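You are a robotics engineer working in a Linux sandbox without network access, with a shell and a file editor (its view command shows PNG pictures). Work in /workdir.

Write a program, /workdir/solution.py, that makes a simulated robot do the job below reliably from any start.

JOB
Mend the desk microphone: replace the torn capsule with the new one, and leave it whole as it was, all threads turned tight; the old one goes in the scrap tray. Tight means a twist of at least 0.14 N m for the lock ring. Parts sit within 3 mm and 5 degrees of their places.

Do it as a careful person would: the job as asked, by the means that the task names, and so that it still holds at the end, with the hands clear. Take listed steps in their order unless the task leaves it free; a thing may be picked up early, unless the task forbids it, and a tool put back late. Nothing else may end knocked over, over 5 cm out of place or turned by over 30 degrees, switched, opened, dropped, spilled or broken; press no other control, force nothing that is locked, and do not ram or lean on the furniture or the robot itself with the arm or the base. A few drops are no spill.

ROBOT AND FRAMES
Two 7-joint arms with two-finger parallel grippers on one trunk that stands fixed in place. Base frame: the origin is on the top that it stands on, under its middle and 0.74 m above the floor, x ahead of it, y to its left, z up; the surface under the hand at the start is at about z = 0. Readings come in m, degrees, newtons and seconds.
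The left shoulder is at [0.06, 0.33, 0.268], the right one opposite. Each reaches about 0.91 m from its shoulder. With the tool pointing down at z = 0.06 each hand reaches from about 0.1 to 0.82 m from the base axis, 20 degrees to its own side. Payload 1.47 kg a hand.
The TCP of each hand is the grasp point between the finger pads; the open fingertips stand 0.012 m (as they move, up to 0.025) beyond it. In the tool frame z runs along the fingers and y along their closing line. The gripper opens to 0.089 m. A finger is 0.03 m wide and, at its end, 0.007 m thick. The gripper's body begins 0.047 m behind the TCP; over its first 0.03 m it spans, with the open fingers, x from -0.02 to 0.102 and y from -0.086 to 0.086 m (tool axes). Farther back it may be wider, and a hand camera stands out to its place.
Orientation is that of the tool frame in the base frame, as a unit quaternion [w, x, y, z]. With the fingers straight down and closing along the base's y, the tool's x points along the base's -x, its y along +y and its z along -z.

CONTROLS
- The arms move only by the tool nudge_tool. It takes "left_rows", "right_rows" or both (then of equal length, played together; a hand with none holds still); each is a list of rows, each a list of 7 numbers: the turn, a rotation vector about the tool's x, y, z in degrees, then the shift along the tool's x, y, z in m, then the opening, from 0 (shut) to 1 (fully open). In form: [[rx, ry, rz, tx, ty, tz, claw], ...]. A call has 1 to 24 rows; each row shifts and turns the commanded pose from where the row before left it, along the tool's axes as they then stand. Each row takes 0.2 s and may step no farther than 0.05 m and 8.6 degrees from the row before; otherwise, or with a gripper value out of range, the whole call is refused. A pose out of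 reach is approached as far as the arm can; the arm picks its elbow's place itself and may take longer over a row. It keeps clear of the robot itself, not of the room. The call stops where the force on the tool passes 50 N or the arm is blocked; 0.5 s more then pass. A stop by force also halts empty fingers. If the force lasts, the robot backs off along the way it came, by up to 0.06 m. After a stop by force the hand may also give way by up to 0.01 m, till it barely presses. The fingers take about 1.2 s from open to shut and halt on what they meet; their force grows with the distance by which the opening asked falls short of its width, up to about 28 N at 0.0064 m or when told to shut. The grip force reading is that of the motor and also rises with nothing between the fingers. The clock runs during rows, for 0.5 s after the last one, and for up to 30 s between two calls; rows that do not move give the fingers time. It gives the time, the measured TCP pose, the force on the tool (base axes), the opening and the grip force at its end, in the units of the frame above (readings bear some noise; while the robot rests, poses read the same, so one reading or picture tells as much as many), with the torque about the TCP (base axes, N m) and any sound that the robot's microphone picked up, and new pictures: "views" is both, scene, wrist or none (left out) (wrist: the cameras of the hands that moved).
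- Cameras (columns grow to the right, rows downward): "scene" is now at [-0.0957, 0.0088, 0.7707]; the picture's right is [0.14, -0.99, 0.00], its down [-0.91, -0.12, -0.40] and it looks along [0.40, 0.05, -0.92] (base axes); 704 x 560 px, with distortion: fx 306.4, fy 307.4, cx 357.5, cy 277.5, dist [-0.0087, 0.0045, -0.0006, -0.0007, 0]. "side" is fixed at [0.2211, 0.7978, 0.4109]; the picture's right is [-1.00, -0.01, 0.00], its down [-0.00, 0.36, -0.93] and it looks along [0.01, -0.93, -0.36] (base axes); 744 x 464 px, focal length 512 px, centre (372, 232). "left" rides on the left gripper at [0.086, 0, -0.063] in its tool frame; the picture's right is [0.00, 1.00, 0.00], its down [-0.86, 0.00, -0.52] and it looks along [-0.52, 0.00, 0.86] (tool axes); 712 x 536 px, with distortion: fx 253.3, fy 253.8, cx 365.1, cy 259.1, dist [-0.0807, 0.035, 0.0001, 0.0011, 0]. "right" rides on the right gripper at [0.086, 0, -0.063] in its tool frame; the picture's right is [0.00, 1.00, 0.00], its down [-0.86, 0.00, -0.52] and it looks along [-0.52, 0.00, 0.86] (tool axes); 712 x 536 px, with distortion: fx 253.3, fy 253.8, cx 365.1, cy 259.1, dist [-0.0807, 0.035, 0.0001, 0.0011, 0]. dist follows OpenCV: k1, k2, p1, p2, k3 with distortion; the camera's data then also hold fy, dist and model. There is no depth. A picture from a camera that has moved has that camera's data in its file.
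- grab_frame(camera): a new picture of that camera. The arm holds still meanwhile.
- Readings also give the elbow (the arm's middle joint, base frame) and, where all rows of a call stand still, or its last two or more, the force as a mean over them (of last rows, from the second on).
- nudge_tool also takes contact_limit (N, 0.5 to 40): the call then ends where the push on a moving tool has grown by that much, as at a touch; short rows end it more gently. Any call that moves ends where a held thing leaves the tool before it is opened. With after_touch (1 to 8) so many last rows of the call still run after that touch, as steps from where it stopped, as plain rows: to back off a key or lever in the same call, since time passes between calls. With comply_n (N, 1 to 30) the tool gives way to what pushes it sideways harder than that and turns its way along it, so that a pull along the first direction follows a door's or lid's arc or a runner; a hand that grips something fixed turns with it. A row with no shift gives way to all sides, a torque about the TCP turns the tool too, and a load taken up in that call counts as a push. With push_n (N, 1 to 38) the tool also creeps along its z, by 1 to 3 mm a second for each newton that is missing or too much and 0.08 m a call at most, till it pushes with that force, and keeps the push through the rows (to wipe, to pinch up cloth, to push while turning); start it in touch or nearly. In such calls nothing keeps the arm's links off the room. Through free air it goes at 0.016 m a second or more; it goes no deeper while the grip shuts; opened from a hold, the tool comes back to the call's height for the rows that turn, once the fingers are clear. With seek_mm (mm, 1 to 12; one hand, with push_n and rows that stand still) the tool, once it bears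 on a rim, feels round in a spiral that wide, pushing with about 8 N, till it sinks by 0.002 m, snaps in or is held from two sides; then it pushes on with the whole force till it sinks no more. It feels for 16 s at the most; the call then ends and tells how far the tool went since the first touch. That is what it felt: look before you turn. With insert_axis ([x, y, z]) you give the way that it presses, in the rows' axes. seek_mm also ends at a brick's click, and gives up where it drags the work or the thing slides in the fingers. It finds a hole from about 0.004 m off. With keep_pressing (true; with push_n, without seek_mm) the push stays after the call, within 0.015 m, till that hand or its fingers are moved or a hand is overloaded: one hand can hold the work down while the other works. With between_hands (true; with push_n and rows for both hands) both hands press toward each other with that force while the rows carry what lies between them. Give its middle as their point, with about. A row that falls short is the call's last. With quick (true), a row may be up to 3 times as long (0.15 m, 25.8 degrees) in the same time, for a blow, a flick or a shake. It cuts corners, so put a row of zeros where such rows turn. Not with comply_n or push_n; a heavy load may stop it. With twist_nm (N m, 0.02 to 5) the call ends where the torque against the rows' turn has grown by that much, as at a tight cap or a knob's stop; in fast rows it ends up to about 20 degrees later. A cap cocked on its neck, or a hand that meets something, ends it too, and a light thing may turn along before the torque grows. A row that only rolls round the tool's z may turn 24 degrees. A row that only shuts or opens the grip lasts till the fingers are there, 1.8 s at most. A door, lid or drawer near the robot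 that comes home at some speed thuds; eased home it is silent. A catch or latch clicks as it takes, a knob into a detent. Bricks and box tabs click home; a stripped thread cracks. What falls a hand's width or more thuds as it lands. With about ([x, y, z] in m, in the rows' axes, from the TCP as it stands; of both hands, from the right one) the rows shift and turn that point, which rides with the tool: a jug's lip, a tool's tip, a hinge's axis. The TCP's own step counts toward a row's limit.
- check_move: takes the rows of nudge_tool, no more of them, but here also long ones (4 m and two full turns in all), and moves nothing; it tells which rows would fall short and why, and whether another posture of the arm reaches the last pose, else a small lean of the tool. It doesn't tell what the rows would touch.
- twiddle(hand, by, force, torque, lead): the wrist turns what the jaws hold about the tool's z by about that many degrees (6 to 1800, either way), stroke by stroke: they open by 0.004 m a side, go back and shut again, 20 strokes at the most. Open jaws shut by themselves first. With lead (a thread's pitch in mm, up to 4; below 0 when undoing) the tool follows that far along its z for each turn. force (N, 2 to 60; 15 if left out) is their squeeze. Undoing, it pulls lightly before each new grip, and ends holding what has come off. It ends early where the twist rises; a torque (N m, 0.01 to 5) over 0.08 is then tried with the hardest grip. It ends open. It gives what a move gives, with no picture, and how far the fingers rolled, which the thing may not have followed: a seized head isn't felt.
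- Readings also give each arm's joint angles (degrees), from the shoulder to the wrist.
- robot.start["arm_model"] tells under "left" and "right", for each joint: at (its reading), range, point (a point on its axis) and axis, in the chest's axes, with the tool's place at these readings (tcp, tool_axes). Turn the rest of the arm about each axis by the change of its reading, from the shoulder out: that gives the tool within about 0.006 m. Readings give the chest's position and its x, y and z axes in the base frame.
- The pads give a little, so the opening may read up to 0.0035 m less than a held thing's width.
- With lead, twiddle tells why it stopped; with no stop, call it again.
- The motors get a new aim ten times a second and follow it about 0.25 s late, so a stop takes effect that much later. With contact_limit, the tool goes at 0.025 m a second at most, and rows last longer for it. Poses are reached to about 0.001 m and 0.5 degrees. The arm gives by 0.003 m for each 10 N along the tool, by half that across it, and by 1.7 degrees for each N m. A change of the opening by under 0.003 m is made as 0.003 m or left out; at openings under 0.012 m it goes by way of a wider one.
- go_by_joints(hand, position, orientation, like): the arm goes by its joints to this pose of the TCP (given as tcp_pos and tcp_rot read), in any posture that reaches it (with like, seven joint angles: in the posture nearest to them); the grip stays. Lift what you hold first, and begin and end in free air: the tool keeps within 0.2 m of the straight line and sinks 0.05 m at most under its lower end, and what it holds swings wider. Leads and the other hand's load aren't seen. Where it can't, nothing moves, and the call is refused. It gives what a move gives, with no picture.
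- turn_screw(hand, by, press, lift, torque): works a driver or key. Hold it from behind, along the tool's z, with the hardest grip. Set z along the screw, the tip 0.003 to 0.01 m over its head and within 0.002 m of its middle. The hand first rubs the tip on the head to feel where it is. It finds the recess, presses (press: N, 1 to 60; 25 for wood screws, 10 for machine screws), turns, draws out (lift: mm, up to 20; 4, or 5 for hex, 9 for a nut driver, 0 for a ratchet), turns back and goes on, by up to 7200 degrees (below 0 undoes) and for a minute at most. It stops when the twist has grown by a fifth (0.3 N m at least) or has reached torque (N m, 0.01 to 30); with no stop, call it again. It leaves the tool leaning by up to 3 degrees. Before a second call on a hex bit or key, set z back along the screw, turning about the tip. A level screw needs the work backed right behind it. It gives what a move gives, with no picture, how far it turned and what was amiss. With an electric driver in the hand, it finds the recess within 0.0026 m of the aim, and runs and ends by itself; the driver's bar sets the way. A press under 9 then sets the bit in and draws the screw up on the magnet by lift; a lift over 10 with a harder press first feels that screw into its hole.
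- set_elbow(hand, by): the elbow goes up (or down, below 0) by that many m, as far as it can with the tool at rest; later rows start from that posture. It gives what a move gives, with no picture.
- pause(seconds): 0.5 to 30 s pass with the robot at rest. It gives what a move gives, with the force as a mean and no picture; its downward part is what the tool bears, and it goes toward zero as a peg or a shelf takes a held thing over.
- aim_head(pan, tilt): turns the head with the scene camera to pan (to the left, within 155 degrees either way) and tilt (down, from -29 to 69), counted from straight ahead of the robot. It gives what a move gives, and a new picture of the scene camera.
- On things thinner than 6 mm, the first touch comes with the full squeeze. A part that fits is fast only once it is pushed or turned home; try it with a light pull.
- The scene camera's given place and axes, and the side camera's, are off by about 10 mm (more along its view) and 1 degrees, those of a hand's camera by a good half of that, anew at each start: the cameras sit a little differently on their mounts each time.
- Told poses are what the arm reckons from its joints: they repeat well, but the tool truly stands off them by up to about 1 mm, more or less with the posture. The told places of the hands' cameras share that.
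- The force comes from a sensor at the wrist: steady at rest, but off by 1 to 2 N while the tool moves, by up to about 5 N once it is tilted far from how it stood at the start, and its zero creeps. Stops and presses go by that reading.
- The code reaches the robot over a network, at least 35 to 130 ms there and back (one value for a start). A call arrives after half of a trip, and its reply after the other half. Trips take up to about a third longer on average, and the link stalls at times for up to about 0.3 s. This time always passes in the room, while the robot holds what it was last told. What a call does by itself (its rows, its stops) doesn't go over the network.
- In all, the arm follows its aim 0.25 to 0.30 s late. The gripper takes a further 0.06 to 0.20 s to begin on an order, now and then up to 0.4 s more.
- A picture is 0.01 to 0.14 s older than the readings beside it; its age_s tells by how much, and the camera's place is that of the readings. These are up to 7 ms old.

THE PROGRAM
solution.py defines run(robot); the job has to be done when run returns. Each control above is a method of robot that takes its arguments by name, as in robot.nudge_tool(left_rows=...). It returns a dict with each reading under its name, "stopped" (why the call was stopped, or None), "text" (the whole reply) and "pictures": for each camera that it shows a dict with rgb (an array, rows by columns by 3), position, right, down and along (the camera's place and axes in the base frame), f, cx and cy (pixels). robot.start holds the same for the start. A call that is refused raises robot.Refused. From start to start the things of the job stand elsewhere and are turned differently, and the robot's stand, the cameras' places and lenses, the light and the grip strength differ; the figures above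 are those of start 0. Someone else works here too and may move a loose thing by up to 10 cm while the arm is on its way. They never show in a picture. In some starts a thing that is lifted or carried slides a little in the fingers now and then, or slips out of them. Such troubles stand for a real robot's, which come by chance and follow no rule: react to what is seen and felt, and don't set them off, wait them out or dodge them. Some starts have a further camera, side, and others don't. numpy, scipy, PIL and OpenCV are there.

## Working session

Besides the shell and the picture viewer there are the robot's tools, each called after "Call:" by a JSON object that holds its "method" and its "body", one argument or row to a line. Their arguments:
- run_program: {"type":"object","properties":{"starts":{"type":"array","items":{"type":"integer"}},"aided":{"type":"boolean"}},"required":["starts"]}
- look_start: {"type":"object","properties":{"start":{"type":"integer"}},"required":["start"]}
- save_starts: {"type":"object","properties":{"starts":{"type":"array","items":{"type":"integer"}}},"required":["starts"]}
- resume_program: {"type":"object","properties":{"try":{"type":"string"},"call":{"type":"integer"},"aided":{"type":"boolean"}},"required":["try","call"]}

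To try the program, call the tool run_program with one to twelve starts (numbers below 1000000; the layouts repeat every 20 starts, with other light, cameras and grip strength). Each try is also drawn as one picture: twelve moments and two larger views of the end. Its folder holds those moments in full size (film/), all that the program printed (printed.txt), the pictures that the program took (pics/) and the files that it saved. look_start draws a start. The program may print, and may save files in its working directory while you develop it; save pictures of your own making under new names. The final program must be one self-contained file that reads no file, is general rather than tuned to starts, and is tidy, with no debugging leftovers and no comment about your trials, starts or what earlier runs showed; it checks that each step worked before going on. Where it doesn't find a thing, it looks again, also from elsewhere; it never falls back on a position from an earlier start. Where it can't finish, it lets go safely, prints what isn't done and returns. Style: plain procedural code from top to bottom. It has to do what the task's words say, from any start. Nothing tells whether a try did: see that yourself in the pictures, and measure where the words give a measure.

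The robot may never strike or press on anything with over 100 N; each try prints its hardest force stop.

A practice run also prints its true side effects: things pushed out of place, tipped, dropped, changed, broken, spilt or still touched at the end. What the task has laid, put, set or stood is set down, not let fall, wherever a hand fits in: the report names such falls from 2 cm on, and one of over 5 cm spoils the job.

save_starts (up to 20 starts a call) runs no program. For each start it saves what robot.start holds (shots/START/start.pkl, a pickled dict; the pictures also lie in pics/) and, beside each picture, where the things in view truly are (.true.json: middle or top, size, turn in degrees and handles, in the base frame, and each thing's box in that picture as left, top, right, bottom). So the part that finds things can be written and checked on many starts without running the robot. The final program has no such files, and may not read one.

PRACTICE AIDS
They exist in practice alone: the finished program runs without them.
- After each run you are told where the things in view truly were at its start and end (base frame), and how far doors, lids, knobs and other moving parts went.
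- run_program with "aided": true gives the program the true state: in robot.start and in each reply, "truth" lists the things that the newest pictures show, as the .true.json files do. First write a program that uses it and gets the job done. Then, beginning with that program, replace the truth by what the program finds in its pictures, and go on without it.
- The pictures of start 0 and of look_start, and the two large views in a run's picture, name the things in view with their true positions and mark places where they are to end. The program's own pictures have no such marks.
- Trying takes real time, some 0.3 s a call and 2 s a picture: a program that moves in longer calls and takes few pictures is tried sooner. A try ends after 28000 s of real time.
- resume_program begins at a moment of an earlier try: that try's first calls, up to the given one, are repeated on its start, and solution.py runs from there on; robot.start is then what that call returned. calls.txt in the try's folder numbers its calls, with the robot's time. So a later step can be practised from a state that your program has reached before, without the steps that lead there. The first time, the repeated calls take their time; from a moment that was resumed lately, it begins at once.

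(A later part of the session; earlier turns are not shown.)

```bash
cd /workdir && sed -n 1,470p main.py
```

```text
"""Mend the desk microphone: take it apart, scrap the torn capsule, fit the new one, close it again."""
from contextlib import suppress

import cv2
import numpy as np
from scipy.optimize import least_squares
from scipy.spatial.transform import Rotation

RING, GRILLE, SCREEN = 'lock ring', 'mesh grille', 'pop screen'
NEW, TORN = 'new capsule', 'torn capsule'
MIC, BLADE, TRAY, LEAFLET = 'microphone body', 'contact blade', 'scrap tray', 'microphone leaflet'

# How a part rests: how far its axis is tipped toward its yaw, and how far it is spun about that axis.
STANDING, LYING, ON_EDGE, UPSIDE_DOWN = (0, 0), (90, 90), (80, 0), (180, 0)

# Sizes in m. hold: the TCP over the part's foot in a grip from above. seat: the foot's height on the
# microphone. waist: how far from its foot a tipped part is taken; its pos lies under that point.
# layer: how many parts go onto the microphone before it. rests: those that a picture tells apart.
CAPSULE = dict(width=0.028, height=0.038, hold=0.037, seat=0.098, waist=0.024, layer=0,
               rests=(STANDING, LYING, ON_EDGE))
PARTS = {
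    RING: dict(width=0.057, height=0.016, hold=0.030, seat=0.077, waist=0.008, layer=3, rests=(STANDING,)),
    GRILLE: dict(width=0.044, height=0.066, hold=0.044, seat=0.086, waist=0.033, layer=2, rests=(STANDING, LYING)),
    SCREEN: dict(width=0.037, height=0.050, hold=0.036, seat=0.092, waist=0.025, layer=1, rests=(STANDING, LYING)),
    NEW: CAPSULE,
    TORN: CAPSULE,
}
CAPSULES = (NEW, TORN)
CAPSULE_THICKNESS = 0.012
TRAY_SIZE, TRAY_FLOOR = np.array([0.12, 0.09, 0.025]), 0.003
BASE_TOP = 0.015                    # of the microphone's domed base, half way out
PITCH = 0.001
THREAD_LENGTH = 0.003
TIGHT = 0.21                        # N m, half as much again as the job asks for
FULL_OPENING = 0.089
HOVER = 0.215                       # TCP height at which a held part clears the whole microphone
HIGH = 0.3                          # TCP height for a wide look
CLOSE = 0.175                       # TCP height for a close look at the capsule's seat
LEAN_TO_STAND_UP = -55              # a part taken at this lean can be given a quarter turn
UP = np.array([0.0, 0.0, 1.0])
WORK_MIDDLE, WORK_REACH = np.array([0.28, 0, 0]), np.array([0.38, 0.55])    # where things are looked for
SIDE = {'right': 1, 'left': -1}
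READY = np.array([25.0, -15, 0, 64, 0, 131, 0])     # joint angles: the hand high up, the table in plain view
IDLE = np.array([70.0, -10, 0, 45, 0, 70, 0])       # joint angles: out of the other arm's way

bot = {}        # the robot, its last readings, the hand at work and what that holds
things = {}     # what is on the table: name -> pos (on what bears it), yaw, rest
stack = []      # the parts that are on the microphone, the innermost first


class Trouble(Exception):
    """A step did not work out."""


def lost(name, why):
    """The trouble that a thing is not where it was taken to be; it will be searched for."""
    things[name]['lost'] = True
    return Trouble(why)


def thing_at(pos, yaw=0, rest=STANDING):
    return dict(pos=pos, yaw=yaw, rest=rest)


def is_tipped(thing):
    return thing['rest'] in (LYING, ON_EDGE)


def is_round(name, thing):
    return name in (MIC, RING, GRILLE, SCREEN) and not is_tipped(thing)


def top_of(name, thing):
    return thing['pos'][2] + PARTS[name]['width' if is_tipped(thing) else 'height']


def upright_width(name):
    """What the fingers meet when they hold a part as it is fitted."""
    return CAPSULE_THICKNESS if name in CAPSULES else PARTS[name]['width']


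# ---------------------------------------------------------------- geometry

def heading(yaw):
    return np.array([np.cos(np.radians(yaw)), np.sin(np.radians(yaw)), 0.0])


def bearing(vector):
    return np.degrees(np.arctan2(vector[1], vector[0]))


def tool(yaw, lean=0):
    """Fingers down, the hand camera looking along yaw; a lean above 0 puts the camera underneath."""
    return Rotation.from_euler('ZY', [yaw, -lean], degrees=True).as_matrix() @ np.diag([-1.0, 1.0, -1.0])


def yaw_of(R):
    return bearing(np.cross(R[:, 1], UP))


def at_height(p, z):
    return np.array([p[0], p[1], z])


def fingertip(opening):
    """How far the fingertips stand beyond the TCP."""
    return np.sqrt(0.055 ** 2 - (opening / 2 - 0.009) ** 2) - 0.030


def other(hand):
    return 'left' if hand == 'right' else 'right'


def shoulder(hand):
    return at_height(bot['arms'][hand]['point'][0], 0)


def chain(hand, q):
    """Points on the joints' axes, those axes, and the tool's pose, for the joint angles q."""
    arm = bot['arms'][hand]
    turns = Rotation.from_rotvec(arm['axis'] * (q - arm['at'])[:, None], degrees=True).as_matrix()
    R, shift, points, axes = np.eye(3), np.zeros(3), [], []
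    for turn, axis, point in zip(turns, arm['axis'], arm['point']):
        points.append(R @ point + shift)
        axes.append(R @ axis)
        shift = shift + R @ (point - turn @ point)
        R = R @ turn
    return np.array(points), np.array(axes), R @ arm['tcp'] + shift, R @ arm['tool_axes'].T


def posture(hand, p, R, q=None):
    """Joint angles for a tool pose, near q or else with the elbow up; None if out of reach."""
    if q is None:
        way = bearing(p - shoulder(hand))
        roll = (way - yaw_of(R)) % 360 - 180
        q = np.array([SIDE[hand] * way, 0, 0, 120, 0, 60, SIDE[hand] * roll])
    low, high = bot['arms'][hand]['range'].T
    willing = np.array([1, 1, 0.03, 1, 1, 1, 1])
    for _ in range(20):
        points, axes, p_now, R_now = chain(hand, q)
        error = np.r_[p - p_now, 0.2 * Rotation.from_matrix(R @ R_now.T).as_rotvec()]
        if np.linalg.norm(error) < 0.0005:
            return q
        J = np.vstack([np.cross(axes, p_now - points).T, 0.2 * axes.T]) * willing
        step = willing * np.degrees(J.T @ np.linalg.solve(J @ J.T + 1e-4 * np.eye(6), error))
        q = np.clip(q + step / max(1, np.abs(step).max() / 30), low + 3, high - 3)
    return None


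# ---------------------------------------------------------------- what is in the way

def shoulder_posts(hand, turn):
    """An arm's column and the housing on its inner side, with the margin that the robot keeps from itself."""
    base = shoulder(hand)
    bulge = base + 0.07 * heading(SIDE[hand] * (turn + 90))
    return [(*base[:2], 0.08, 0, 0.35), (*bulge[:2], 0.07, 0.19, 0.37)]


def thing_posts(name):
    """A thing as upright cylinders: x, y, radius, bottom, top."""
    thing = things[name]
    pos = thing['pos']
    if name == MIC:
        return [(*pos[:2], 0.066, 0, 0.012), (*pos[:2], 0.029, 0, 0.152)]
    along, across = heading(thing['yaw']), heading(thing['yaw'] + 90)
    if name == TRAY:
        return [(*(pos + a * along + b * across)[:2], 0.028, 0, 0.025)
                for a in (-0.04, 0, 0.04) for b in (-0.025, 0.025)]
    if name == LEAFLET:
        return [(*(pos + a * along + b * across)[:2], 0.03, 0, min(0.27, 1.73 * b + 0.03))
                for a in np.linspace(-0.19, 0.19, 11) for b in (0.025, 0.06, 0.095, 0.13, 0.165)]
    part = PARTS[name]
    radius = np.hypot(part['width'] / 2, part['waist'] * is_tipped(thing))
    return [(*pos[:2], radius, 0, top_of(name, thing))]


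def posts(hand, but=None):
    """All that a hand has to keep clear of: the mast, the resting arm and the things on the table."""
    found = [(0, 0, 0.04, 0, 0.12), (-0.025, 0, 0.035, 0, 0.2), (-0.05, 0, 0.035, 0, 0.35), (-0.09, 0, 0.05, 0, 0.9)]
    found += shoulder_posts(other(hand), IDLE[0]) + [(*shoulder(other(hand))[:2], 0.085, 0.35, 0.62)]
    for name in things:
        if name != but:
            found += thing_posts(name)
    return found


def clearance(hand, q, obstacles, opening, load=False):
    """The least gap between the obstacles and the hand, the wrist and the forearm."""
    points, _, p, R = chain(hand, q)
    finger, knuckle = opening / 2 + 0.004, opening / 2 + 0.024
    balls = [(x, s * y, z, r) for s in (-1, 1) for x, y, z, r in (
        (0.007, finger, 0.006, 0.01), (-0.007, finger, 0.006, 0.01), (0, knuckle, -0.03, 0.018),
        (0, 0.025, -0.085, 0.038))]
    balls += [(0.08, 0, -0.07, 0.022), (0.05, 0, -0.11, 0.02), (0, 0, -0.14, 0.042), (0, 0, -0.19, 0.045),
              (0, 0, -0.25, 0.047)]
    if load:
        balls.append((0, 0, 0.018, 0.03))
    balls = np.array(balls)
    forearm = points[5] + np.outer([0, 0.25, 0.5], points[3] - points[5])
    centres = np.vstack([p + balls[:, :3] @ R.T, forearm])
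    radii = np.r_[balls[:, 3], 0.065, 0.055, 0.055]
    post = np.array(obstacles + shoulder_posts(hand, q[0]))
    aside = np.linalg.norm(centres[:, None, :2] - post[:, :2], axis=2) - post[:, 2]
    beyond = np.maximum(post[:, 3] - centres[:, 2:], centres[:, 2:] - post[:, 4])
    gap = np.hypot(np.maximum(aside, 0), np.maximum(beyond, 0)) + np.minimum(np.maximum(aside, beyond), 0)
    walls = np.minimum(0.66 - centres[:, 0], 0.62 - np.abs(centres[:, 1]))
    return (np.minimum(gap.min(axis=1), walls) - radii).min()


def has_failed(hand, p, R, within=0.02):
    """Whether a hand was held up before on its way to about this pose, within so much of its height."""
    return any(who == hand and (np.abs(p - p_bad) < [0.04, 0.04, within]).all() and np.trace(R.T @ R_bad) > 2.5
               for who, p_bad, R_bad in bot['failed'])


def ease(hand, p, R, top, but=None, opening=0.07):
    """How freely a hand comes straight down from top to a pose: up to 0.03, below 0 if it can't."""
    obstacles = posts(hand, but)
    low, high = bot['arms'][hand]['range'].T
    q, worst = None, 0.002 if has_failed(hand, p, R, 0.1) else 0.03
    for z in np.linspace(top, p[2], 3):
        q = posture(hand, at_height(p, z), R, q)
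        if q is None:
            return -1
        slack = min((q - low).min(), (high - q).min(), abs(q[5]) - 6, q[3] - 30)
        worst = min(worst, clearance(hand, q, obstacles, opening), 0.002 * (slack - 3))
        if worst < 0:
            break
    return worst


def easiest(options, rate, enough=0.018):
    """The first option that is rated enough, else the best that can be done at all, else None."""
    best, best_rating = None, 0
    for option in options:
        rating = rate(option)
        if rating >= enough:
            return option
        if rating > best_rating:
            best, best_rating = option, rating
    return best


def yaws_for(hand, p, step=30):
    """Yaws of a hand over p, those first that leave its wrist the most play."""
    middle = bearing(p - shoulder(hand)) + 180
    return [middle + turn for turn in sorted(range(-150, 151, step), key=abs)]


def bare_spots(hand, near, but=None):
    """Places on the table with room around them, in the hand's good reach, the nearest first."""
    spots = np.array([(x, y, 0) for x in np.arange(0.08, 0.56, 0.03) for y in np.arange(-0.27, 0.28, 0.03)])
    post = np.array([post for post in posts(hand, but) + shoulder_posts(hand, 0) if post[3] < 0.1])
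    room = (np.linalg.norm(spots[:, None, :2] - post[:, :2], axis=2) - post[:, 2]).min(axis=1)
    reach = np.linalg.norm(spots - shoulder(hand), axis=1)
    room = np.minimum(room, np.linalg.norm(spots - shoulder(other(hand)), axis=1) - 0.15)
    cost = np.linalg.norm(spots - near, axis=1) + 10 * np.maximum(0, 0.07 - room) + np.maximum(0, 0.2 - spots[:, 0])
    return [spots[i] for i in np.argsort(cost) if room[i] > 0.045 and 0.26 < reach[i] < 0.62]


# ---------------------------------------------------------------- moving

def reading(name):
    return np.array(bot['reply'][bot['hand'] + '_' + name], float)


def pose():
    w, x, y, z = reading('tcp_rot')
    return reading('tcp_pos'), Rotation.from_quat([x, y, z, w]).as_matrix()


def may_be_on_microphone(name, place):
    """Whether a part that was last over this place can have fallen onto its seat."""
    return name in PARTS and PARTS[name]['layer'] == len(stack) and np.linalg.norm(place - things[MIC]['pos']) < 0.02


def check_hold():
    """Notice when the held part is gone. A capsule may merely have turned in the fingers."""
    held, gone = bot['held'], 'left the tool' in str(bot['reply']['stopped'])
    if not held or not gone and reading('opening') > held['width'] - 0.004:
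        return
    if held['name'] in CAPSULES:
        bot['reply'] = bot['robot'].pause(seconds=1.5)
        held['width'] = float(reading('opening'))
        if held['width'] > 0.004:
            return
    name, below = held['name'], at_height(pose()[0], 0)
    bot['held'] = None
    if may_be_on_microphone(name, below):
        stack.append(name)
    else:
        things[name] = dict(thing_at(below), lost=True)
    raise Trouble('the %s slipped out of the fingers' % name)


def act(control, **arguments):
    """Call a control and keep its readings."""
    reply = bot['reply'] = getattr(bot['robot'], control)(**arguments)
    bot['snapped'] |= 'snap' in reply['text'].partition('heard:')[2]
    check_hold()
    return reply


def nudge(rows, **options):
    """Play rows (turn and shift) with the present grip; tells why they were stopped, if they were."""
    rows = [[*map(float, row), bot['claw'][bot['hand']]] for row in rows]
    for first in range(0, len(rows), 24):
        stopped = act('nudge_tool', **{bot['hand'] + '_rows': rows[first:first + 24]}, **options)['stopped']
        if stopped:
            return stopped
    return None


def stay(rows, **options):
    return nudge([[0] * 6] * rows, **options)


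def held_up(p, R):
    """The trouble that the arm did not get to a pose; other poses will be preferred from now on."""
    bot['failed'].append((bot['hand'], p, R))
    return Trouble('the %s arm was held up on its way' % bot['hand'])


def move(p, R=None, step=0.04, tries=2, **options):
    """Go straight to a pose. With a contact limit, tells whether a touch ended the move."""
    p0, R0 = pose()
    R = R0 if R is None else R
    turn = Rotation.from_matrix(R0.T @ R).as_rotvec(degrees=True)
    count = int(max(np.linalg.norm(p - p0) / step, np.linalg.norm(turn) / 8)) + 1
    turned = R0 @ Rotation.from_rotvec(np.outer(np.arange(count), turn) / count, degrees=True).as_matrix()
    stopped = nudge([[*turn / count, *R_row.T @ (p - p0) / count] for R_row in turned], **options)
    if stopped and options:
        return True
    if not stopped and np.linalg.norm(pose()[0] - p) < 0.004:
        return False
    if stopped or tries == 1:
        raise held_up(p, R)
    return move(p, R, step, tries - 1, **options)


def rise(z):
    p = pose()[0]
    if p[2] < z - 0.005:
        move(at_height(p, z))


def roll(degrees, lead=0.0, step=20, **options):
    count = int(np.ceil(abs(degrees) / step))
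    return nudge([[0, 0, degrees / count, 0, 0, lead * degrees / 360 / count]] * count, **options)


def jaws(opening, **options):
    """Open or shut the fingers; gives the opening that they come to."""
    bot['claw'][bot['hand']] = float(min(1.0, opening / FULL_OPENING))
    stay(1, **options)
    return float(reading('opening'))


def swing(q, halvings=3):
    """Go by the joints to the posture q, in shorter hops if need be. Tells whether the arm found a way."""
    p, R = chain(bot['hand'], q)[2:]
    x, y, z, w = Rotation.from_matrix(R).as_quat()
    try:
        act('go_by_joints', hand=bot['hand'], position=p.tolist(), orientation=[w, x, y, z], like=q.tolist())
    except bot['robot'].Refused:
        return halvings > 0 and swing((reading('joint angles') + q) / 2, halvings - 1) and swing(q, halvings - 1)
    return np.linalg.norm(pose()[0] - p) < 0.01


def routes(hand, q, p, R, near):
    """Ways from the posture q to a pose, as a height to rise to and the postures to pass; low ones first."""
    p0, R0 = chain(hand, q)[2:]
    goal = posture(hand, p, R, near)
    if goal is None:
        return
    for height in (0, 0.14, HOVER, 0.3):
        first = posture(hand, at_height(p0, max(p0[2], height)), R0, q)
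        last = posture(hand, at_height(p, max(p[2], height)), R, goal)
        if first is None or last is None:
            continue
        yield height, [first, last]
        middle = (first + last) / 2
        p_mid, R_mid = chain(hand, middle)[2:]
        inward = heading(bearing(shoulder(hand) - p_mid))
        for shift in (0.05 * UP, 0.1 * inward, 0.1 * inward + 0.08 * UP, 0.2 * inward, -0.08 * inward):
            by_way = posture(hand, p_mid + shift, R_mid, middle)
            if by_way is not None:
                yield height, [first, by_way, last]


def travel(p, R, near=None):
    """Take the hand through free air to a pose, by a route that keeps clear of everything."""
    hand = bot['hand']
    obstacles, opening = posts(hand) + [(0, 0, 2, -1, 0)], float(reading('opening'))

    def rate(route):
        stops = route[1]
        gap = min(clearance(hand, a + (b - a) * part, obstacles, opening, bot['held'])
                  for a, b in zip(stops, stops[1:]) for part in np.linspace(0, 1, 13))
        failures = sum(has_failed(hand, *chain(hand, stop)[2:]) for stop in stops)
        return (gap - least) / 10 ** failures

    q = reading('joint angles')
    least = min(0, clearance(hand, q, obstacles, opening, bot['held'])) - 0.004
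    route = easiest(routes(hand, q, p, R, near), rate, enough=0.014 - least)
    if route is None:
        raise held_up(p, R)
    rise(route[0])
    for stop in route[1][1:]:
        if not swing(stop):
            raise held_up(*chain(hand, stop)[2:])
    if route[0] > p[2]:
        move(p, R)


def raise_arm(hand, q=READY):
    """Raise an arm over its own shoulder."""
    bot['hand'] = hand
    if pose()[0][2] < 0.55:
        travel(*chain(hand, READY)[2:], READY)
    if np.abs(reading('joint angles') - q).max() > 10 and not swing(q):
        raise Trouble('the %s arm cannot be raised' % hand)


def take_over(hand):
    """Put a hand to work; the other one rests with its shoulder housing turned away from the table."""
    if bot['working'] != hand:
        raise_arm(other(hand))
        raise_arm(hand)
        raise_arm(other(hand), IDLE)
    bot['hand'] = bot['working'] = hand


def use(hand):
    take_over(hand)
    if hand not in bot['mounts']:
        calibrate()


# ---------------------------------------------------------------- seeing

def cylinder(radius, bottom, top, count=40):
    return np.array([radius * heading(yaw) + z * UP for yaw in np.arange(count) * 360 / count for z in (bottom, top)])


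def box(x, y, z):
    return np.array([(a, b, c) for a in x for b in y for c in z])


def shapes():
    """Each thing, upright and along x, as convex solids with their looks; earlier solids hide later ones."""
    half = CAPSULE_THICKNESS / 2
    disc = cylinder(0.014, -half, half, 24)[:, [0, 2, 1]] + 0.024 * UP
    block = box((-0.01, 0.01), (-half, half), (0, 0.0105))
    sheet = np.vstack([box((-0.21, 0.21), (0,), (0,)), box((-0.21, 0.21), (0.153,), (0.265,))])
    return {MIC: [(None, cylinder(0.031, 0.02, 0.152, 12)), ('dark', cylinder(0.0657, 0, 0.009, 90))],
            TRAY: [('red', box(*np.outer(TRAY_SIZE[:2] / 2, (-1, 1)), (0, TRAY_SIZE[2])))],
            LEAFLET: [('pale', sheet)],
            RING: [('dark', cylinder(0.0285, 0, 0.016))],
            GRILLE: [('mesh', cylinder(0.0205, 0.061, 0.063)), ('mesh', cylinder(0.022, 0, 0.058))],
            SCREEN: [('orange', cylinder(0.0185, 0.002, 0.05))],
            NEW: [('pale', block[block[:, 1] > 0] * [1, 0.99, 1]), ('gold', disc)],
            TORN: [('olive', disc), ('olive', block)],
            BLADE: [('gold', box((-0.005, 0.005), (-0.0015, 0.0015), (0, 0.008)))]}


SHAPES = shapes()
CLEAR_ENOUGH = {MIC: 0.13, TRAY: 0.25, LEAFLET: 0.25, RING: 0.15, GRILLE: 0.1, SCREEN: 0.25, NEW: 0.2, TORN: 0.2}
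```

```bash
cd /workdir && sed -n 470,900p main.py
```

```text
def frame(name, thing):
    """How a thing is turned as it rests, and where its foot is."""
    turn = Rotation.from_euler('ZYZ', [thing['yaw'] or 0, *thing['rest']], degrees=True).as_matrix()
    if thing['rest'] == STANDING:
        return turn, thing['pos']
    lowest = min((points @ turn[2]).min() for _, points in SHAPES[name])
    return turn, thing['pos'] - at_height(turn[:, 2] * PARTS[name]['waist'], lowest)


def solids(name, thing):
    turn, foot = frame(name, thing)
    return [(look, points @ turn.T + foot) for look, points in SHAPES[name]]


def hand_solids():
    """The fingers and the body of the hand at work, and what it holds."""
    p, R = pose()
    gap = reading('opening') / 2 - 0.005
    parts = [box((-0.02, 0.02), (side * gap, side * (gap + 0.03)), (-0.04, 0.027)) for side in (-1, 1)]
    parts.append(box((-0.03, 0.03), (-0.1, 0.1), (-0.045, -0.015)))
    if bot['held']:
        parts.append(cylinder(PARTS[bot['held']['name']]['width'] / 2, 0, bot['held']['anchor'][2] + 0.002))
    return [p + part @ R.T for part in parts]


def robot_solids():
    """The mast and the arms' columns."""
    mast = [cylinder(0.045, 0, 0.05), box((-0.04, 0.035), (-0.022, 0.022), (0, 0.19))]
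    return mast + [shoulder(hand) + cylinder(0.055, 0, 0.27) for hand in SIDE]


def upper_arm_solids():
    joints = [chain(hand, np.array(bot['reply'][hand + '_joint angles']))[0] for hand in SIDE]
    return [np.vstack([points[i] + cylinder(0.06, -0.04, 0.04) for i in (1, 3)]) for points in joints]


def project(view, points):
    seen = (points - view['position']) @ view['axes'].T
    return seen[..., :2] / np.maximum(seen[..., 2:], 0.01) * view['f'] + view['centre']


def sample(image, pixels):
    pixels = np.atleast_3d(pixels.T).T.astype(np.float32)
    return cv2.remap(image, pixels[..., 0], pixels[..., 1], cv2.INTER_LINEAR).squeeze()


def outline(view, points):
    return cv2.convexHull(project(view, points).astype(np.float32))[:, 0]


def hide(shown, view, point_sets):
    """A copy of the map of what is in plain view, with these solids blanked."""
    shown = shown.copy()
    for points in point_sets:
        cv2.fillConvexPoly(shown, outline(view, points).round().astype(np.int32), 0)
    return shown


def table_grid(centre, reach, cell):
    x, y = (np.arange(middle - half, middle + half, cell) for middle, half in zip(centre, np.broadcast_to(reach, 2)))
    return np.stack(np.meshgrid(x, y, [0.0], indexing='ij'), axis=-1)[:, :, 0]


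def ramp(value, low, high):
    return np.clip((value - low) / (high - low), 0, 1)


def likenesses(rgb, table):
    """How much each pixel looks like each material. Colour ratios to the table's cancel shadows and casts."""
    tone = np.log(rgb + 8) - np.log(table + 8)
    light, red, yellow = tone.mean(axis=2), tone[..., 0] - tone[..., 1], tone[..., 1] - tone[..., 2]
    window = np.ones((9, 9), np.uint8)
    texture = cv2.morphologyEx(light, cv2.MORPH_CLOSE, window) - cv2.morphologyEx(light, cv2.MORPH_OPEN, window)
    pale = ramp(yellow, 0, -0.14)
    return dict(dark=ramp(rgb.sum(axis=2) / table.sum(), 1.3, 0) * ramp(red, 0.5, 0.25),
                pale=pale * ramp(light, -1.0, -0.5),
                mesh=np.sqrt(ramp(texture, 0.1, 0.6) * ramp(yellow, 0.08, -0.12)),
                red=ramp(red, 0.2, 0.7) * ramp(yellow, 0.35, 0.15),
                orange=ramp(red, 0.15, 0.6) * ramp(yellow, 0.05, 0.3),
                gold=ramp(yellow, 0.08, 0.6) * ramp(red, 0.6, 0.4),
                olive=ramp(light, -0.1, -0.9) * ramp(yellow, -0.12, 0.03) * ramp(red, 0.6, 0.3))


def remount(view, mount):
    """The view with its camera turned and shifted on its mount."""
    return dict(view, position=view['position'] + mount[3:] @ view['axes'],
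                axes=Rotation.from_rotvec(mount[:3]).as_matrix() @ view['axes'])


def take_view(camera):
    """A picture free of distortion: its camera, what is in plain view, and the likeness maps."""
    picture = bot['robot'].grab_frame(camera=camera)['pictures'][camera]
    view = dict(position=np.array(picture['position']), f=np.array([picture['f'], picture.get('fy', picture['f'])]),
                axes=np.array([picture[axis] for axis in ('right', 'down', 'along')]),
                centre=np.array([picture['cx'], picture['cy']]))
    view = remount(view, bot['mounts'].get(camera, np.zeros(6)))
    lens = np.vstack([np.c_[np.diag(view['f']), view['centre']], UP])
    rgb = cv2.undistort(picture['rgb'].astype(np.float32), lens, np.array(picture.get('dist', np.zeros(5))))
    shown = np.pad(np.ones(np.subtract(rgb.shape[:2], 8), np.float32), 4)
    view['shown'] = hide(shown, view, robot_solids() + (hand_solids() if camera in SIDE else upper_arm_solids()))
    rgb = cv2.GaussianBlur(rgb, (0, 0), 0.7)
    below = at_height(pose()[0], 0) if camera in SIDE else np.array([0.22, 0, 0])
    pixels = project(view, table_grid(below, 0.15, 0.006)).reshape(-1, 2)
    bare = sample(others_hidden(view, None), pixels) > 0.9
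    view.update(likenesses(rgb, np.median(sample(rgb, pixels)[bare], axis=0)))
    return view


def others_hidden(view, name, floor=0):
    """What is in plain view once the other known things are blanked, as far as they rise over this height."""
    known = [solids(known, thing) for known, thing in things.items()
             if known != name and not thing.get('lost') and (name, known) != (TORN, TRAY)]
    return hide(view['shown'], view, [points for parts in known for _, points in parts if points[:, 2].max() > floor])


def contrast(view, name, thing, band):
    """How much more a thing's outlines have its looks just inside them than just outside: sum and mean."""
    total = length = whole = 0
    in_front = []
    for look, points in solids(name, thing):
        corners = outline(view, points)
        sides = np.roll(corners, -1, axis=0) - corners
        lengths = np.linalg.norm(sides, axis=1) + 1e-6
        normals = sides[:, ::-1] * [1, -1] / lengths[:, None]
        if look:
            ends = np.cumsum(lengths)
            along = (np.arange(120) + 0.5) * ends[-1] / 120
            side = np.searchsorted(ends, along)
            on = corners[side] + sides[side] * (1 - (ends[side] - along) / lengths[side])[:, None]
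            weight = np.full(120, ends[-1] / 120)
            for front_normals, front_offsets in in_front:
                weight *= ramp((on @ front_normals.T - front_offsets).max(axis=1), 0, band)
            across = on + np.array([-1, -0.5, 0.5, 1])[:, None, None] * band * normals[side]
            whole += weight.sum()
            weight *= sample(view['shown'], across).min(axis=0)
            total += weight @ (np.array([0.5, 0.5, -0.5, -0.5]) @ sample(view[look], across))
            length += weight.sum()
        in_front.append((normals, (normals * corners).sum(axis=1)))
    return total, total / max(length, 0.6 * whole)


def refine(view, name, thing, step, finest, directions=((1, 0, 0), (0, 1, 0))):
    """Shift and turn a thing, by ever smaller steps, until its outlines lie on the edges in the picture."""
    radius = np.abs(SHAPES[name][-1][1][:, :2]).max() + 0.005
    pixel = np.linalg.norm(thing['pos'] - view['position']) / view['f'][0]
    changes = [(sign * np.array(direction), 0) for direction in directions for sign in (-1, 1)]
    changes += [(0, np.degrees(sign / radius)) for sign in (-1, 1) if not is_round(name, thing)]
    while step > finest * pixel:
        band = max(1.5, 2 * step / pixel)
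        best = contrast(view, name, thing, band)[0]
        for _ in range(10):
            before = thing
            for shift, turn in changes:
                tried = dict(thing, pos=thing['pos'] + step * shift, yaw=thing['yaw'] + step * turn)
                score = contrast(view, name, tried, band)[0]
                if score > best:
                    thing, best = tried, score
            if thing is before:
                break
        step /= 2
    return thing


def first_guesses(view, name, rest, centre, reach):
    """Poses at the few places where the picture, seen from above, has a patch like a thing's top; and its size."""
    plain = thing_at(np.zeros(3), 0, rest)
    look, points = max((solid for solid in solids(name, plain) if solid[0]), key=lambda solid: solid[1][:, 2].max())
    middle, radius = points.mean(axis=0), np.ptp(points[:, :2], axis=0).mean() / 2
    cell = max(0.002, radius / 10)
    grid = table_grid(centre, reach + radius, cell) + centre[2] * UP
    above = sample(view[look] * view['shown'], project(view, grid + middle[2] * UP))
    patch = cv2.GaussianBlur(above, (0, 0), 0.6 * radius / cell) - 0.7 * cv2.GaussianBlur(above, (0, 0), radius / cell)
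    patch[np.any(np.abs(grid - WORK_MIDDLE)[..., :2] > WORK_REACH, axis=2)] = -1
    guesses = []
    for _ in range(4):
        place = grid[np.unravel_index(patch.argmax(), patch.shape)]
        patch[np.linalg.norm(grid - place, axis=2) < 1.2 * radius] = -1
        guesses += [thing_at(place - middle[0] * heading(yaw) - middle[1] * heading(yaw + 90), yaw, rest)
                    for yaw in range(0, 360, 360 if is_round(name, plain) else 30)]
    return guesses, radius


def best_fit(view, name, rest, centre, reach):
    """The pose in which a thing that rests so fits the picture best, and its contrast there."""
    guesses, radius = first_guesses(view, name, rest, centre, reach)
    pixel = np.linalg.norm(guesses[0]['pos'] - view['position']) / view['f'][0]

    def score(thing, band=max(2.0, 0.1 * radius / pixel)):
        return contrast(view, name, thing, band)

    guesses.sort(key=lambda guess: -score(guess, 0.5 * radius / pixel)[0])
    best = max((refine(view, name, guess, 0.25 * radius, 0.4) for guess in guesses[:8]), key=score)
    best = refine(view, name, best, 0.5 * pixel, 0.05)
    return best, score(best)


def find(view, name, centre=WORK_MIDDLE, reach=WORK_REACH):
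    """Where a thing is within reach of a place, or None if the picture does not show it clearly."""
    view = dict(view, shown=others_hidden(view, name, centre[2]))
    fits = [best_fit(view, name, rest, centre, reach) for rest in PARTS.get(name, {}).get('rests', [STANDING])]
    thing, (_, clearness) = max(fits, key=lambda fit: abs(fit[1][0]) * fit[1][1])
    return dict(thing, score=clearness) if clearness > CLEAR_ENOUGH[name] else None


def measure(name):
    """Find a thing anew with the hand camera. Of poses that look alike it keeps the nearest to its last."""
    before = things[name]
    thing = find(take_view(bot['hand']), name, before['pos'], 0.12)
    if thing is None:
        raise lost(name, 'the %s is not to be seen' % name)
    if is_round(name, thing):
        thing.update(yaw=before['yaw'], rest=STANDING if is_tipped(before) else before['rest'])
    elif thing['rest'] == STANDING or name not in CAPSULES:
        thing['yaw'] += 180 * round((before['yaw'] - thing['yaw']) / 180)
    things[name] = thing


def measure_blade():
    """Find how the contact blade is turned; by the capsule that sits on it, if there is one."""
    name = stack[0] if stack else BLADE
    view = take_view(bot['hand'])
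    seat = at_height(things[MIC]['pos'], PARTS[NEW]['seat'])
    fits = [refine(view, name, thing_at(seat, yaw), 0.001, 0.05) for yaw in range(0, 180, 15)]
    things[MIC]['yaw'] = max(fits, key=lambda fit: contrast(view, name, fit, 1.5))['yaw']


def sight_base():
    """A view of the microphone's base, and where that is in the camera's axes; its size tells how far."""
    view = take_view(bot['hand'])
    view['shown'] = others_hidden(view, MIC)
    base = best_fit(view, MIC, STANDING, things[MIC]['pos'], 0.12)[0]
    ray = (base['pos'] - view['position']) / np.linalg.norm(base['pos'] - view['position'])
    fits = [refine(view, MIC, dict(base, pos=base['pos'] + farther * ray), 0.002, 0.2)
            for farther in np.arange(-0.04, 0.041, 0.004)]
    base = max(fits, key=lambda fit: contrast(view, MIC, fit, 1.5)[1])
    base = refine(view, MIC, base, 0.0005, 0.02, [(1, 0, 0), (0, 1, 0), 3 * ray])
    if contrast(view, MIC, base, 4.0)[1] < CLEAR_ENOUGH[MIC]:
        raise lost(MIC, 'the microphone is not to be seen')
    return view, view['axes'] @ (base['pos'] - view['position'])


def misfit(unknown, sightings):
    """How far a mount and a place of the microphone are from explaining the sightings, in likely errors."""
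    errors = [unknown[:6] / [0.01, 0.01, 0.01, 0.004, 0.004, 0.01]]
    for view, seen in sightings:
        view = remount(view, unknown[:6])
        due = view['axes'] @ (at_height(unknown[6:], 0) - view['position'])
        errors.append(np.r_[(seen[:2] * due[2] / seen[2] - due[:2]) / 0.0004, (seen[2] - due[2]) / 0.003])
    return np.concatenate(errors)


def calibrate():
    """Find how the hand camera sits on its mount, by looking at the microphone from three sides and two heights."""
    hand, sightings = bot['hand'], []
    middle = yaws_for(hand, things[MIC]['pos'])[0]
    for turn, height in ((-120, HIGH), (-120, HOVER), (0, HOVER), (0, HIGH), (120, HIGH), (120, HOVER)):
        fly_over(things[MIC]['pos'], height, [middle + turn + more for more in (0, -25, 25, -50, 50)])
        view, seen = sight_base()
        shift = at_height(view['position'] + seen @ view['axes'] - things[MIC]['pos'], 0)
        head_error = not bot['mounts'] and not sightings and np.linalg.norm(shift) < 0.05
        if not sightings:
            for thing in things.values() if head_error else [things[MIC]]:
                thing['pos'] = thing['pos'] + shift
        sightings.append((view, seen))
    solved = least_squares(misfit, np.r_[np.zeros(6), things[MIC]['pos'][:2]], x_scale=0.01, args=(sightings,))
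    if np.abs(solved.fun[6:]).max() > 3:
        raise Trouble('the views of the microphone do not agree')
    bot['mounts'][hand] = solved.x[:6]
    things[MIC]['pos'] = at_height(solved.x[6:], 0)


def views_from_the_head():
    for hand in (bot['hand'], other(bot['hand']), bot['hand']):
        raise_arm(hand)
    bot['working'] = None
    for pan in (0, 35, -35):
        act('aim_head', pan=pan, tilt=66)
        yield take_view('scene')


def views_from_the_hand(place):
    for turn in (0, 120, -120):
        with suppress(Trouble):
            middle = yaws_for(bot['hand'], place)[0]
            fly_over(place, HIGH, [middle + turn + more for more in (0, -25, 25)])
            yield take_view(bot['hand'])


def views_of_the_table(near):
    """Ever more views of the table: round a place, from the head, and from both hands elsewhere."""
    if near is not None:
        yield from views_from_the_hand(near)
    yield from views_from_the_head()
    for hand in (other(bot['hand']), bot['hand']):
        take_over(hand)
        yield from views_from_the_hand(np.array([0.25, 0.1 * SIDE[hand], 0]))


def survey(_):
    """Find all that is on the table, the large things first."""
    for view in views_of_the_table(None):
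        for name in (LEAFLET, MIC, TRAY, NEW):
            thing = things.get(name) or find(view, name)
            if thing:
                things[name] = thing
        if len(things) == 4:
            break
    for name in (MIC, TRAY, NEW):
        if name not in things:
            raise Trouble('the %s is nowhere to be seen' % name)
    things[MIC]['yaw'] = None


def search(name):
    """Look for a lost thing until a close look bears a find out. A part that is nowhere is on the microphone."""
    before = things[name]
    for view in views_of_the_table(before['pos']):
        thing = find(view, name)
        if thing:
            things[name] = dict(thing, yaw=None) if name == MIC else thing
            try:
                use(bot['hand'])
                return look_at(name)
            except Trouble:
                things[name] = before
    if not may_be_on_microphone(name, before['pos']):
        raise Trouble('the %s is nowhere to be seen' % name)
    del things[name]
    stack.append(name)


# ---------------------------------------------------------------- taking and putting down

def fly_over(pos, height=HOVER, yaws=None):
    """Take the hand at work to where its camera has a good view of a place on the table."""
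    hand = bot['hand']
    outward = heading(bearing(pos - shoulder(hand)))
    views = ((at_height(pos + aside * outward, height), tool(yaw))
             for aside in (0, -0.06, 0.06, -0.12, 0.12) for yaw in yaws or yaws_for(hand, pos))
    view = easiest(views, lambda view: ease(hand, *view, height), enough=0.012)
    if view is None:
        raise Trouble('the %s hand finds no place to look from' % hand)
    travel(*view)


def look_at(name):
    fly_over(things[name]['pos'])
    measure(name)


def has_moved(before, now):
    turn = ((now['yaw'] or 0) - (before['yaw'] or 0) + 180) % 360 - 180
    return np.linalg.norm(now['pos'] - before['pos']) > 0.015 or abs(turn) > 20 or now['rest'] != before['rest']


def wide_enough(width):
    return max(width, PARTS[NEW]['width']) + 0.02


def grip(name, thing, turn, lean=0):
    """How a hand, turned so far from a part on the table and leaning so, holds it: pose and width."""
    part, pos, crosswise = PARTS[name], thing['pos'], turn % 180 == 90
    if thing['rest'] == LYING:
        width = part['height'] if crosswise else part['width']
        low = 0.0015 if lean else max(0.002, part['width'] / 2 - 0.014)
        pos = pos + crosswise * (part['height'] / 2 - part['waist']) * heading(thing['yaw'])
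    else:
        width = part['width'] if crosswise else upright_width(name)
        low = 0.003 if is_tipped(thing) else part['hold'] - fingertip(width)
    R = tool(thing['yaw'] + turn, lean)
    return pos + low * UP - R @ [0.015 * np.sign(lean), 0, fingertip(width)], R, width


def ways_to_hold(hand, name, thing, purpose):
    """The turns and leans in which a part can be taken: to fit it, to stand it up, or just to shift it."""
    if purpose == ('stand up' if thing['rest'] == STANDING else 'fit'):
        return []
    leans, sides = {'fit': ((0,), (0, 180)), 'stand up': ((LEAN_TO_STAND_UP,), (0,)),
                    'shift': ((0, -25, 25), (0, 180) if thing['rest'] == ON_EDGE else (0, 180, 90, 270))}[purpose]
    turns = [yaw - thing['yaw'] for yaw in yaws_for(hand, thing['pos'])]
    if not is_round(name, thing):
        turns = sorted(sides, key=lambda turn: turn % 180 - np.cos(np.radians(turn - turns[0])))
    return [(turn, lean) for lean in leans for turn in turns]


def rate_grip(hand, name, p, R, width):
    return ease(hand, p, R, HOVER, but=name, opening=wide_enough(width))


def best_way(hand, name, thing, purpose):
    """The easiest turn and lean in which a hand takes a part for this purpose, and how easy that is."""
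    def rate(way):
        return rate_grip(hand, name, *grip(name, thing, *way))

    way = easiest(ways_to_hold(hand, name, thing, purpose), rate)
    return way, rate(way) if way else -1


def close_on(width):
    """Shut the fingers. Gives 0 if they meet this width; else they open again, and it gives the difference."""
    difference = jaws(0) - width
    if abs(difference) < 0.003:
        return 0
    jaws(wide_enough(width))
    return difference


def note_held(name, foot, width, rest=STANDING, lean=0, twist=0):
    """Keep how the part is to be put down: its rest, the hand's lean, its turn to the hand, the point under it."""
    p, R = pose()
    anchor = R.T @ (foot - p) - tool(0, lean).T @ frame(name, thing_at(np.zeros(3), twist, rest))[1]
    bot['held'] = dict(name=name, anchor=anchor, width=width, rest=rest, lean=lean, twist=twist)


def take_from_table(name, purpose):
    """Take a part by the easiest of its grips, after a close look that shows it still there."""
    hand, before = bot['hand'], things[name]
    way = best_way(hand, name, before, purpose)[0]
    if way is None:
        raise Trouble('the %s hand cannot get at the %s' % (hand, name))
    yaw, lean = before['yaw'] + way[0], way[1]
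    jaws(wide_enough(grip(name, before, *way)[2]))
    close_view = (at_height(before['pos'], top_of(name, before) + 0.065), tool(yaw))
    if ease(hand, *close_view, HOVER, opening=reading('opening')) > 0.004:
        travel(*close_view)
        measure(name)
    else:
        look_at(name)
    thing = things[name]
    if has_moved(before, thing):
```

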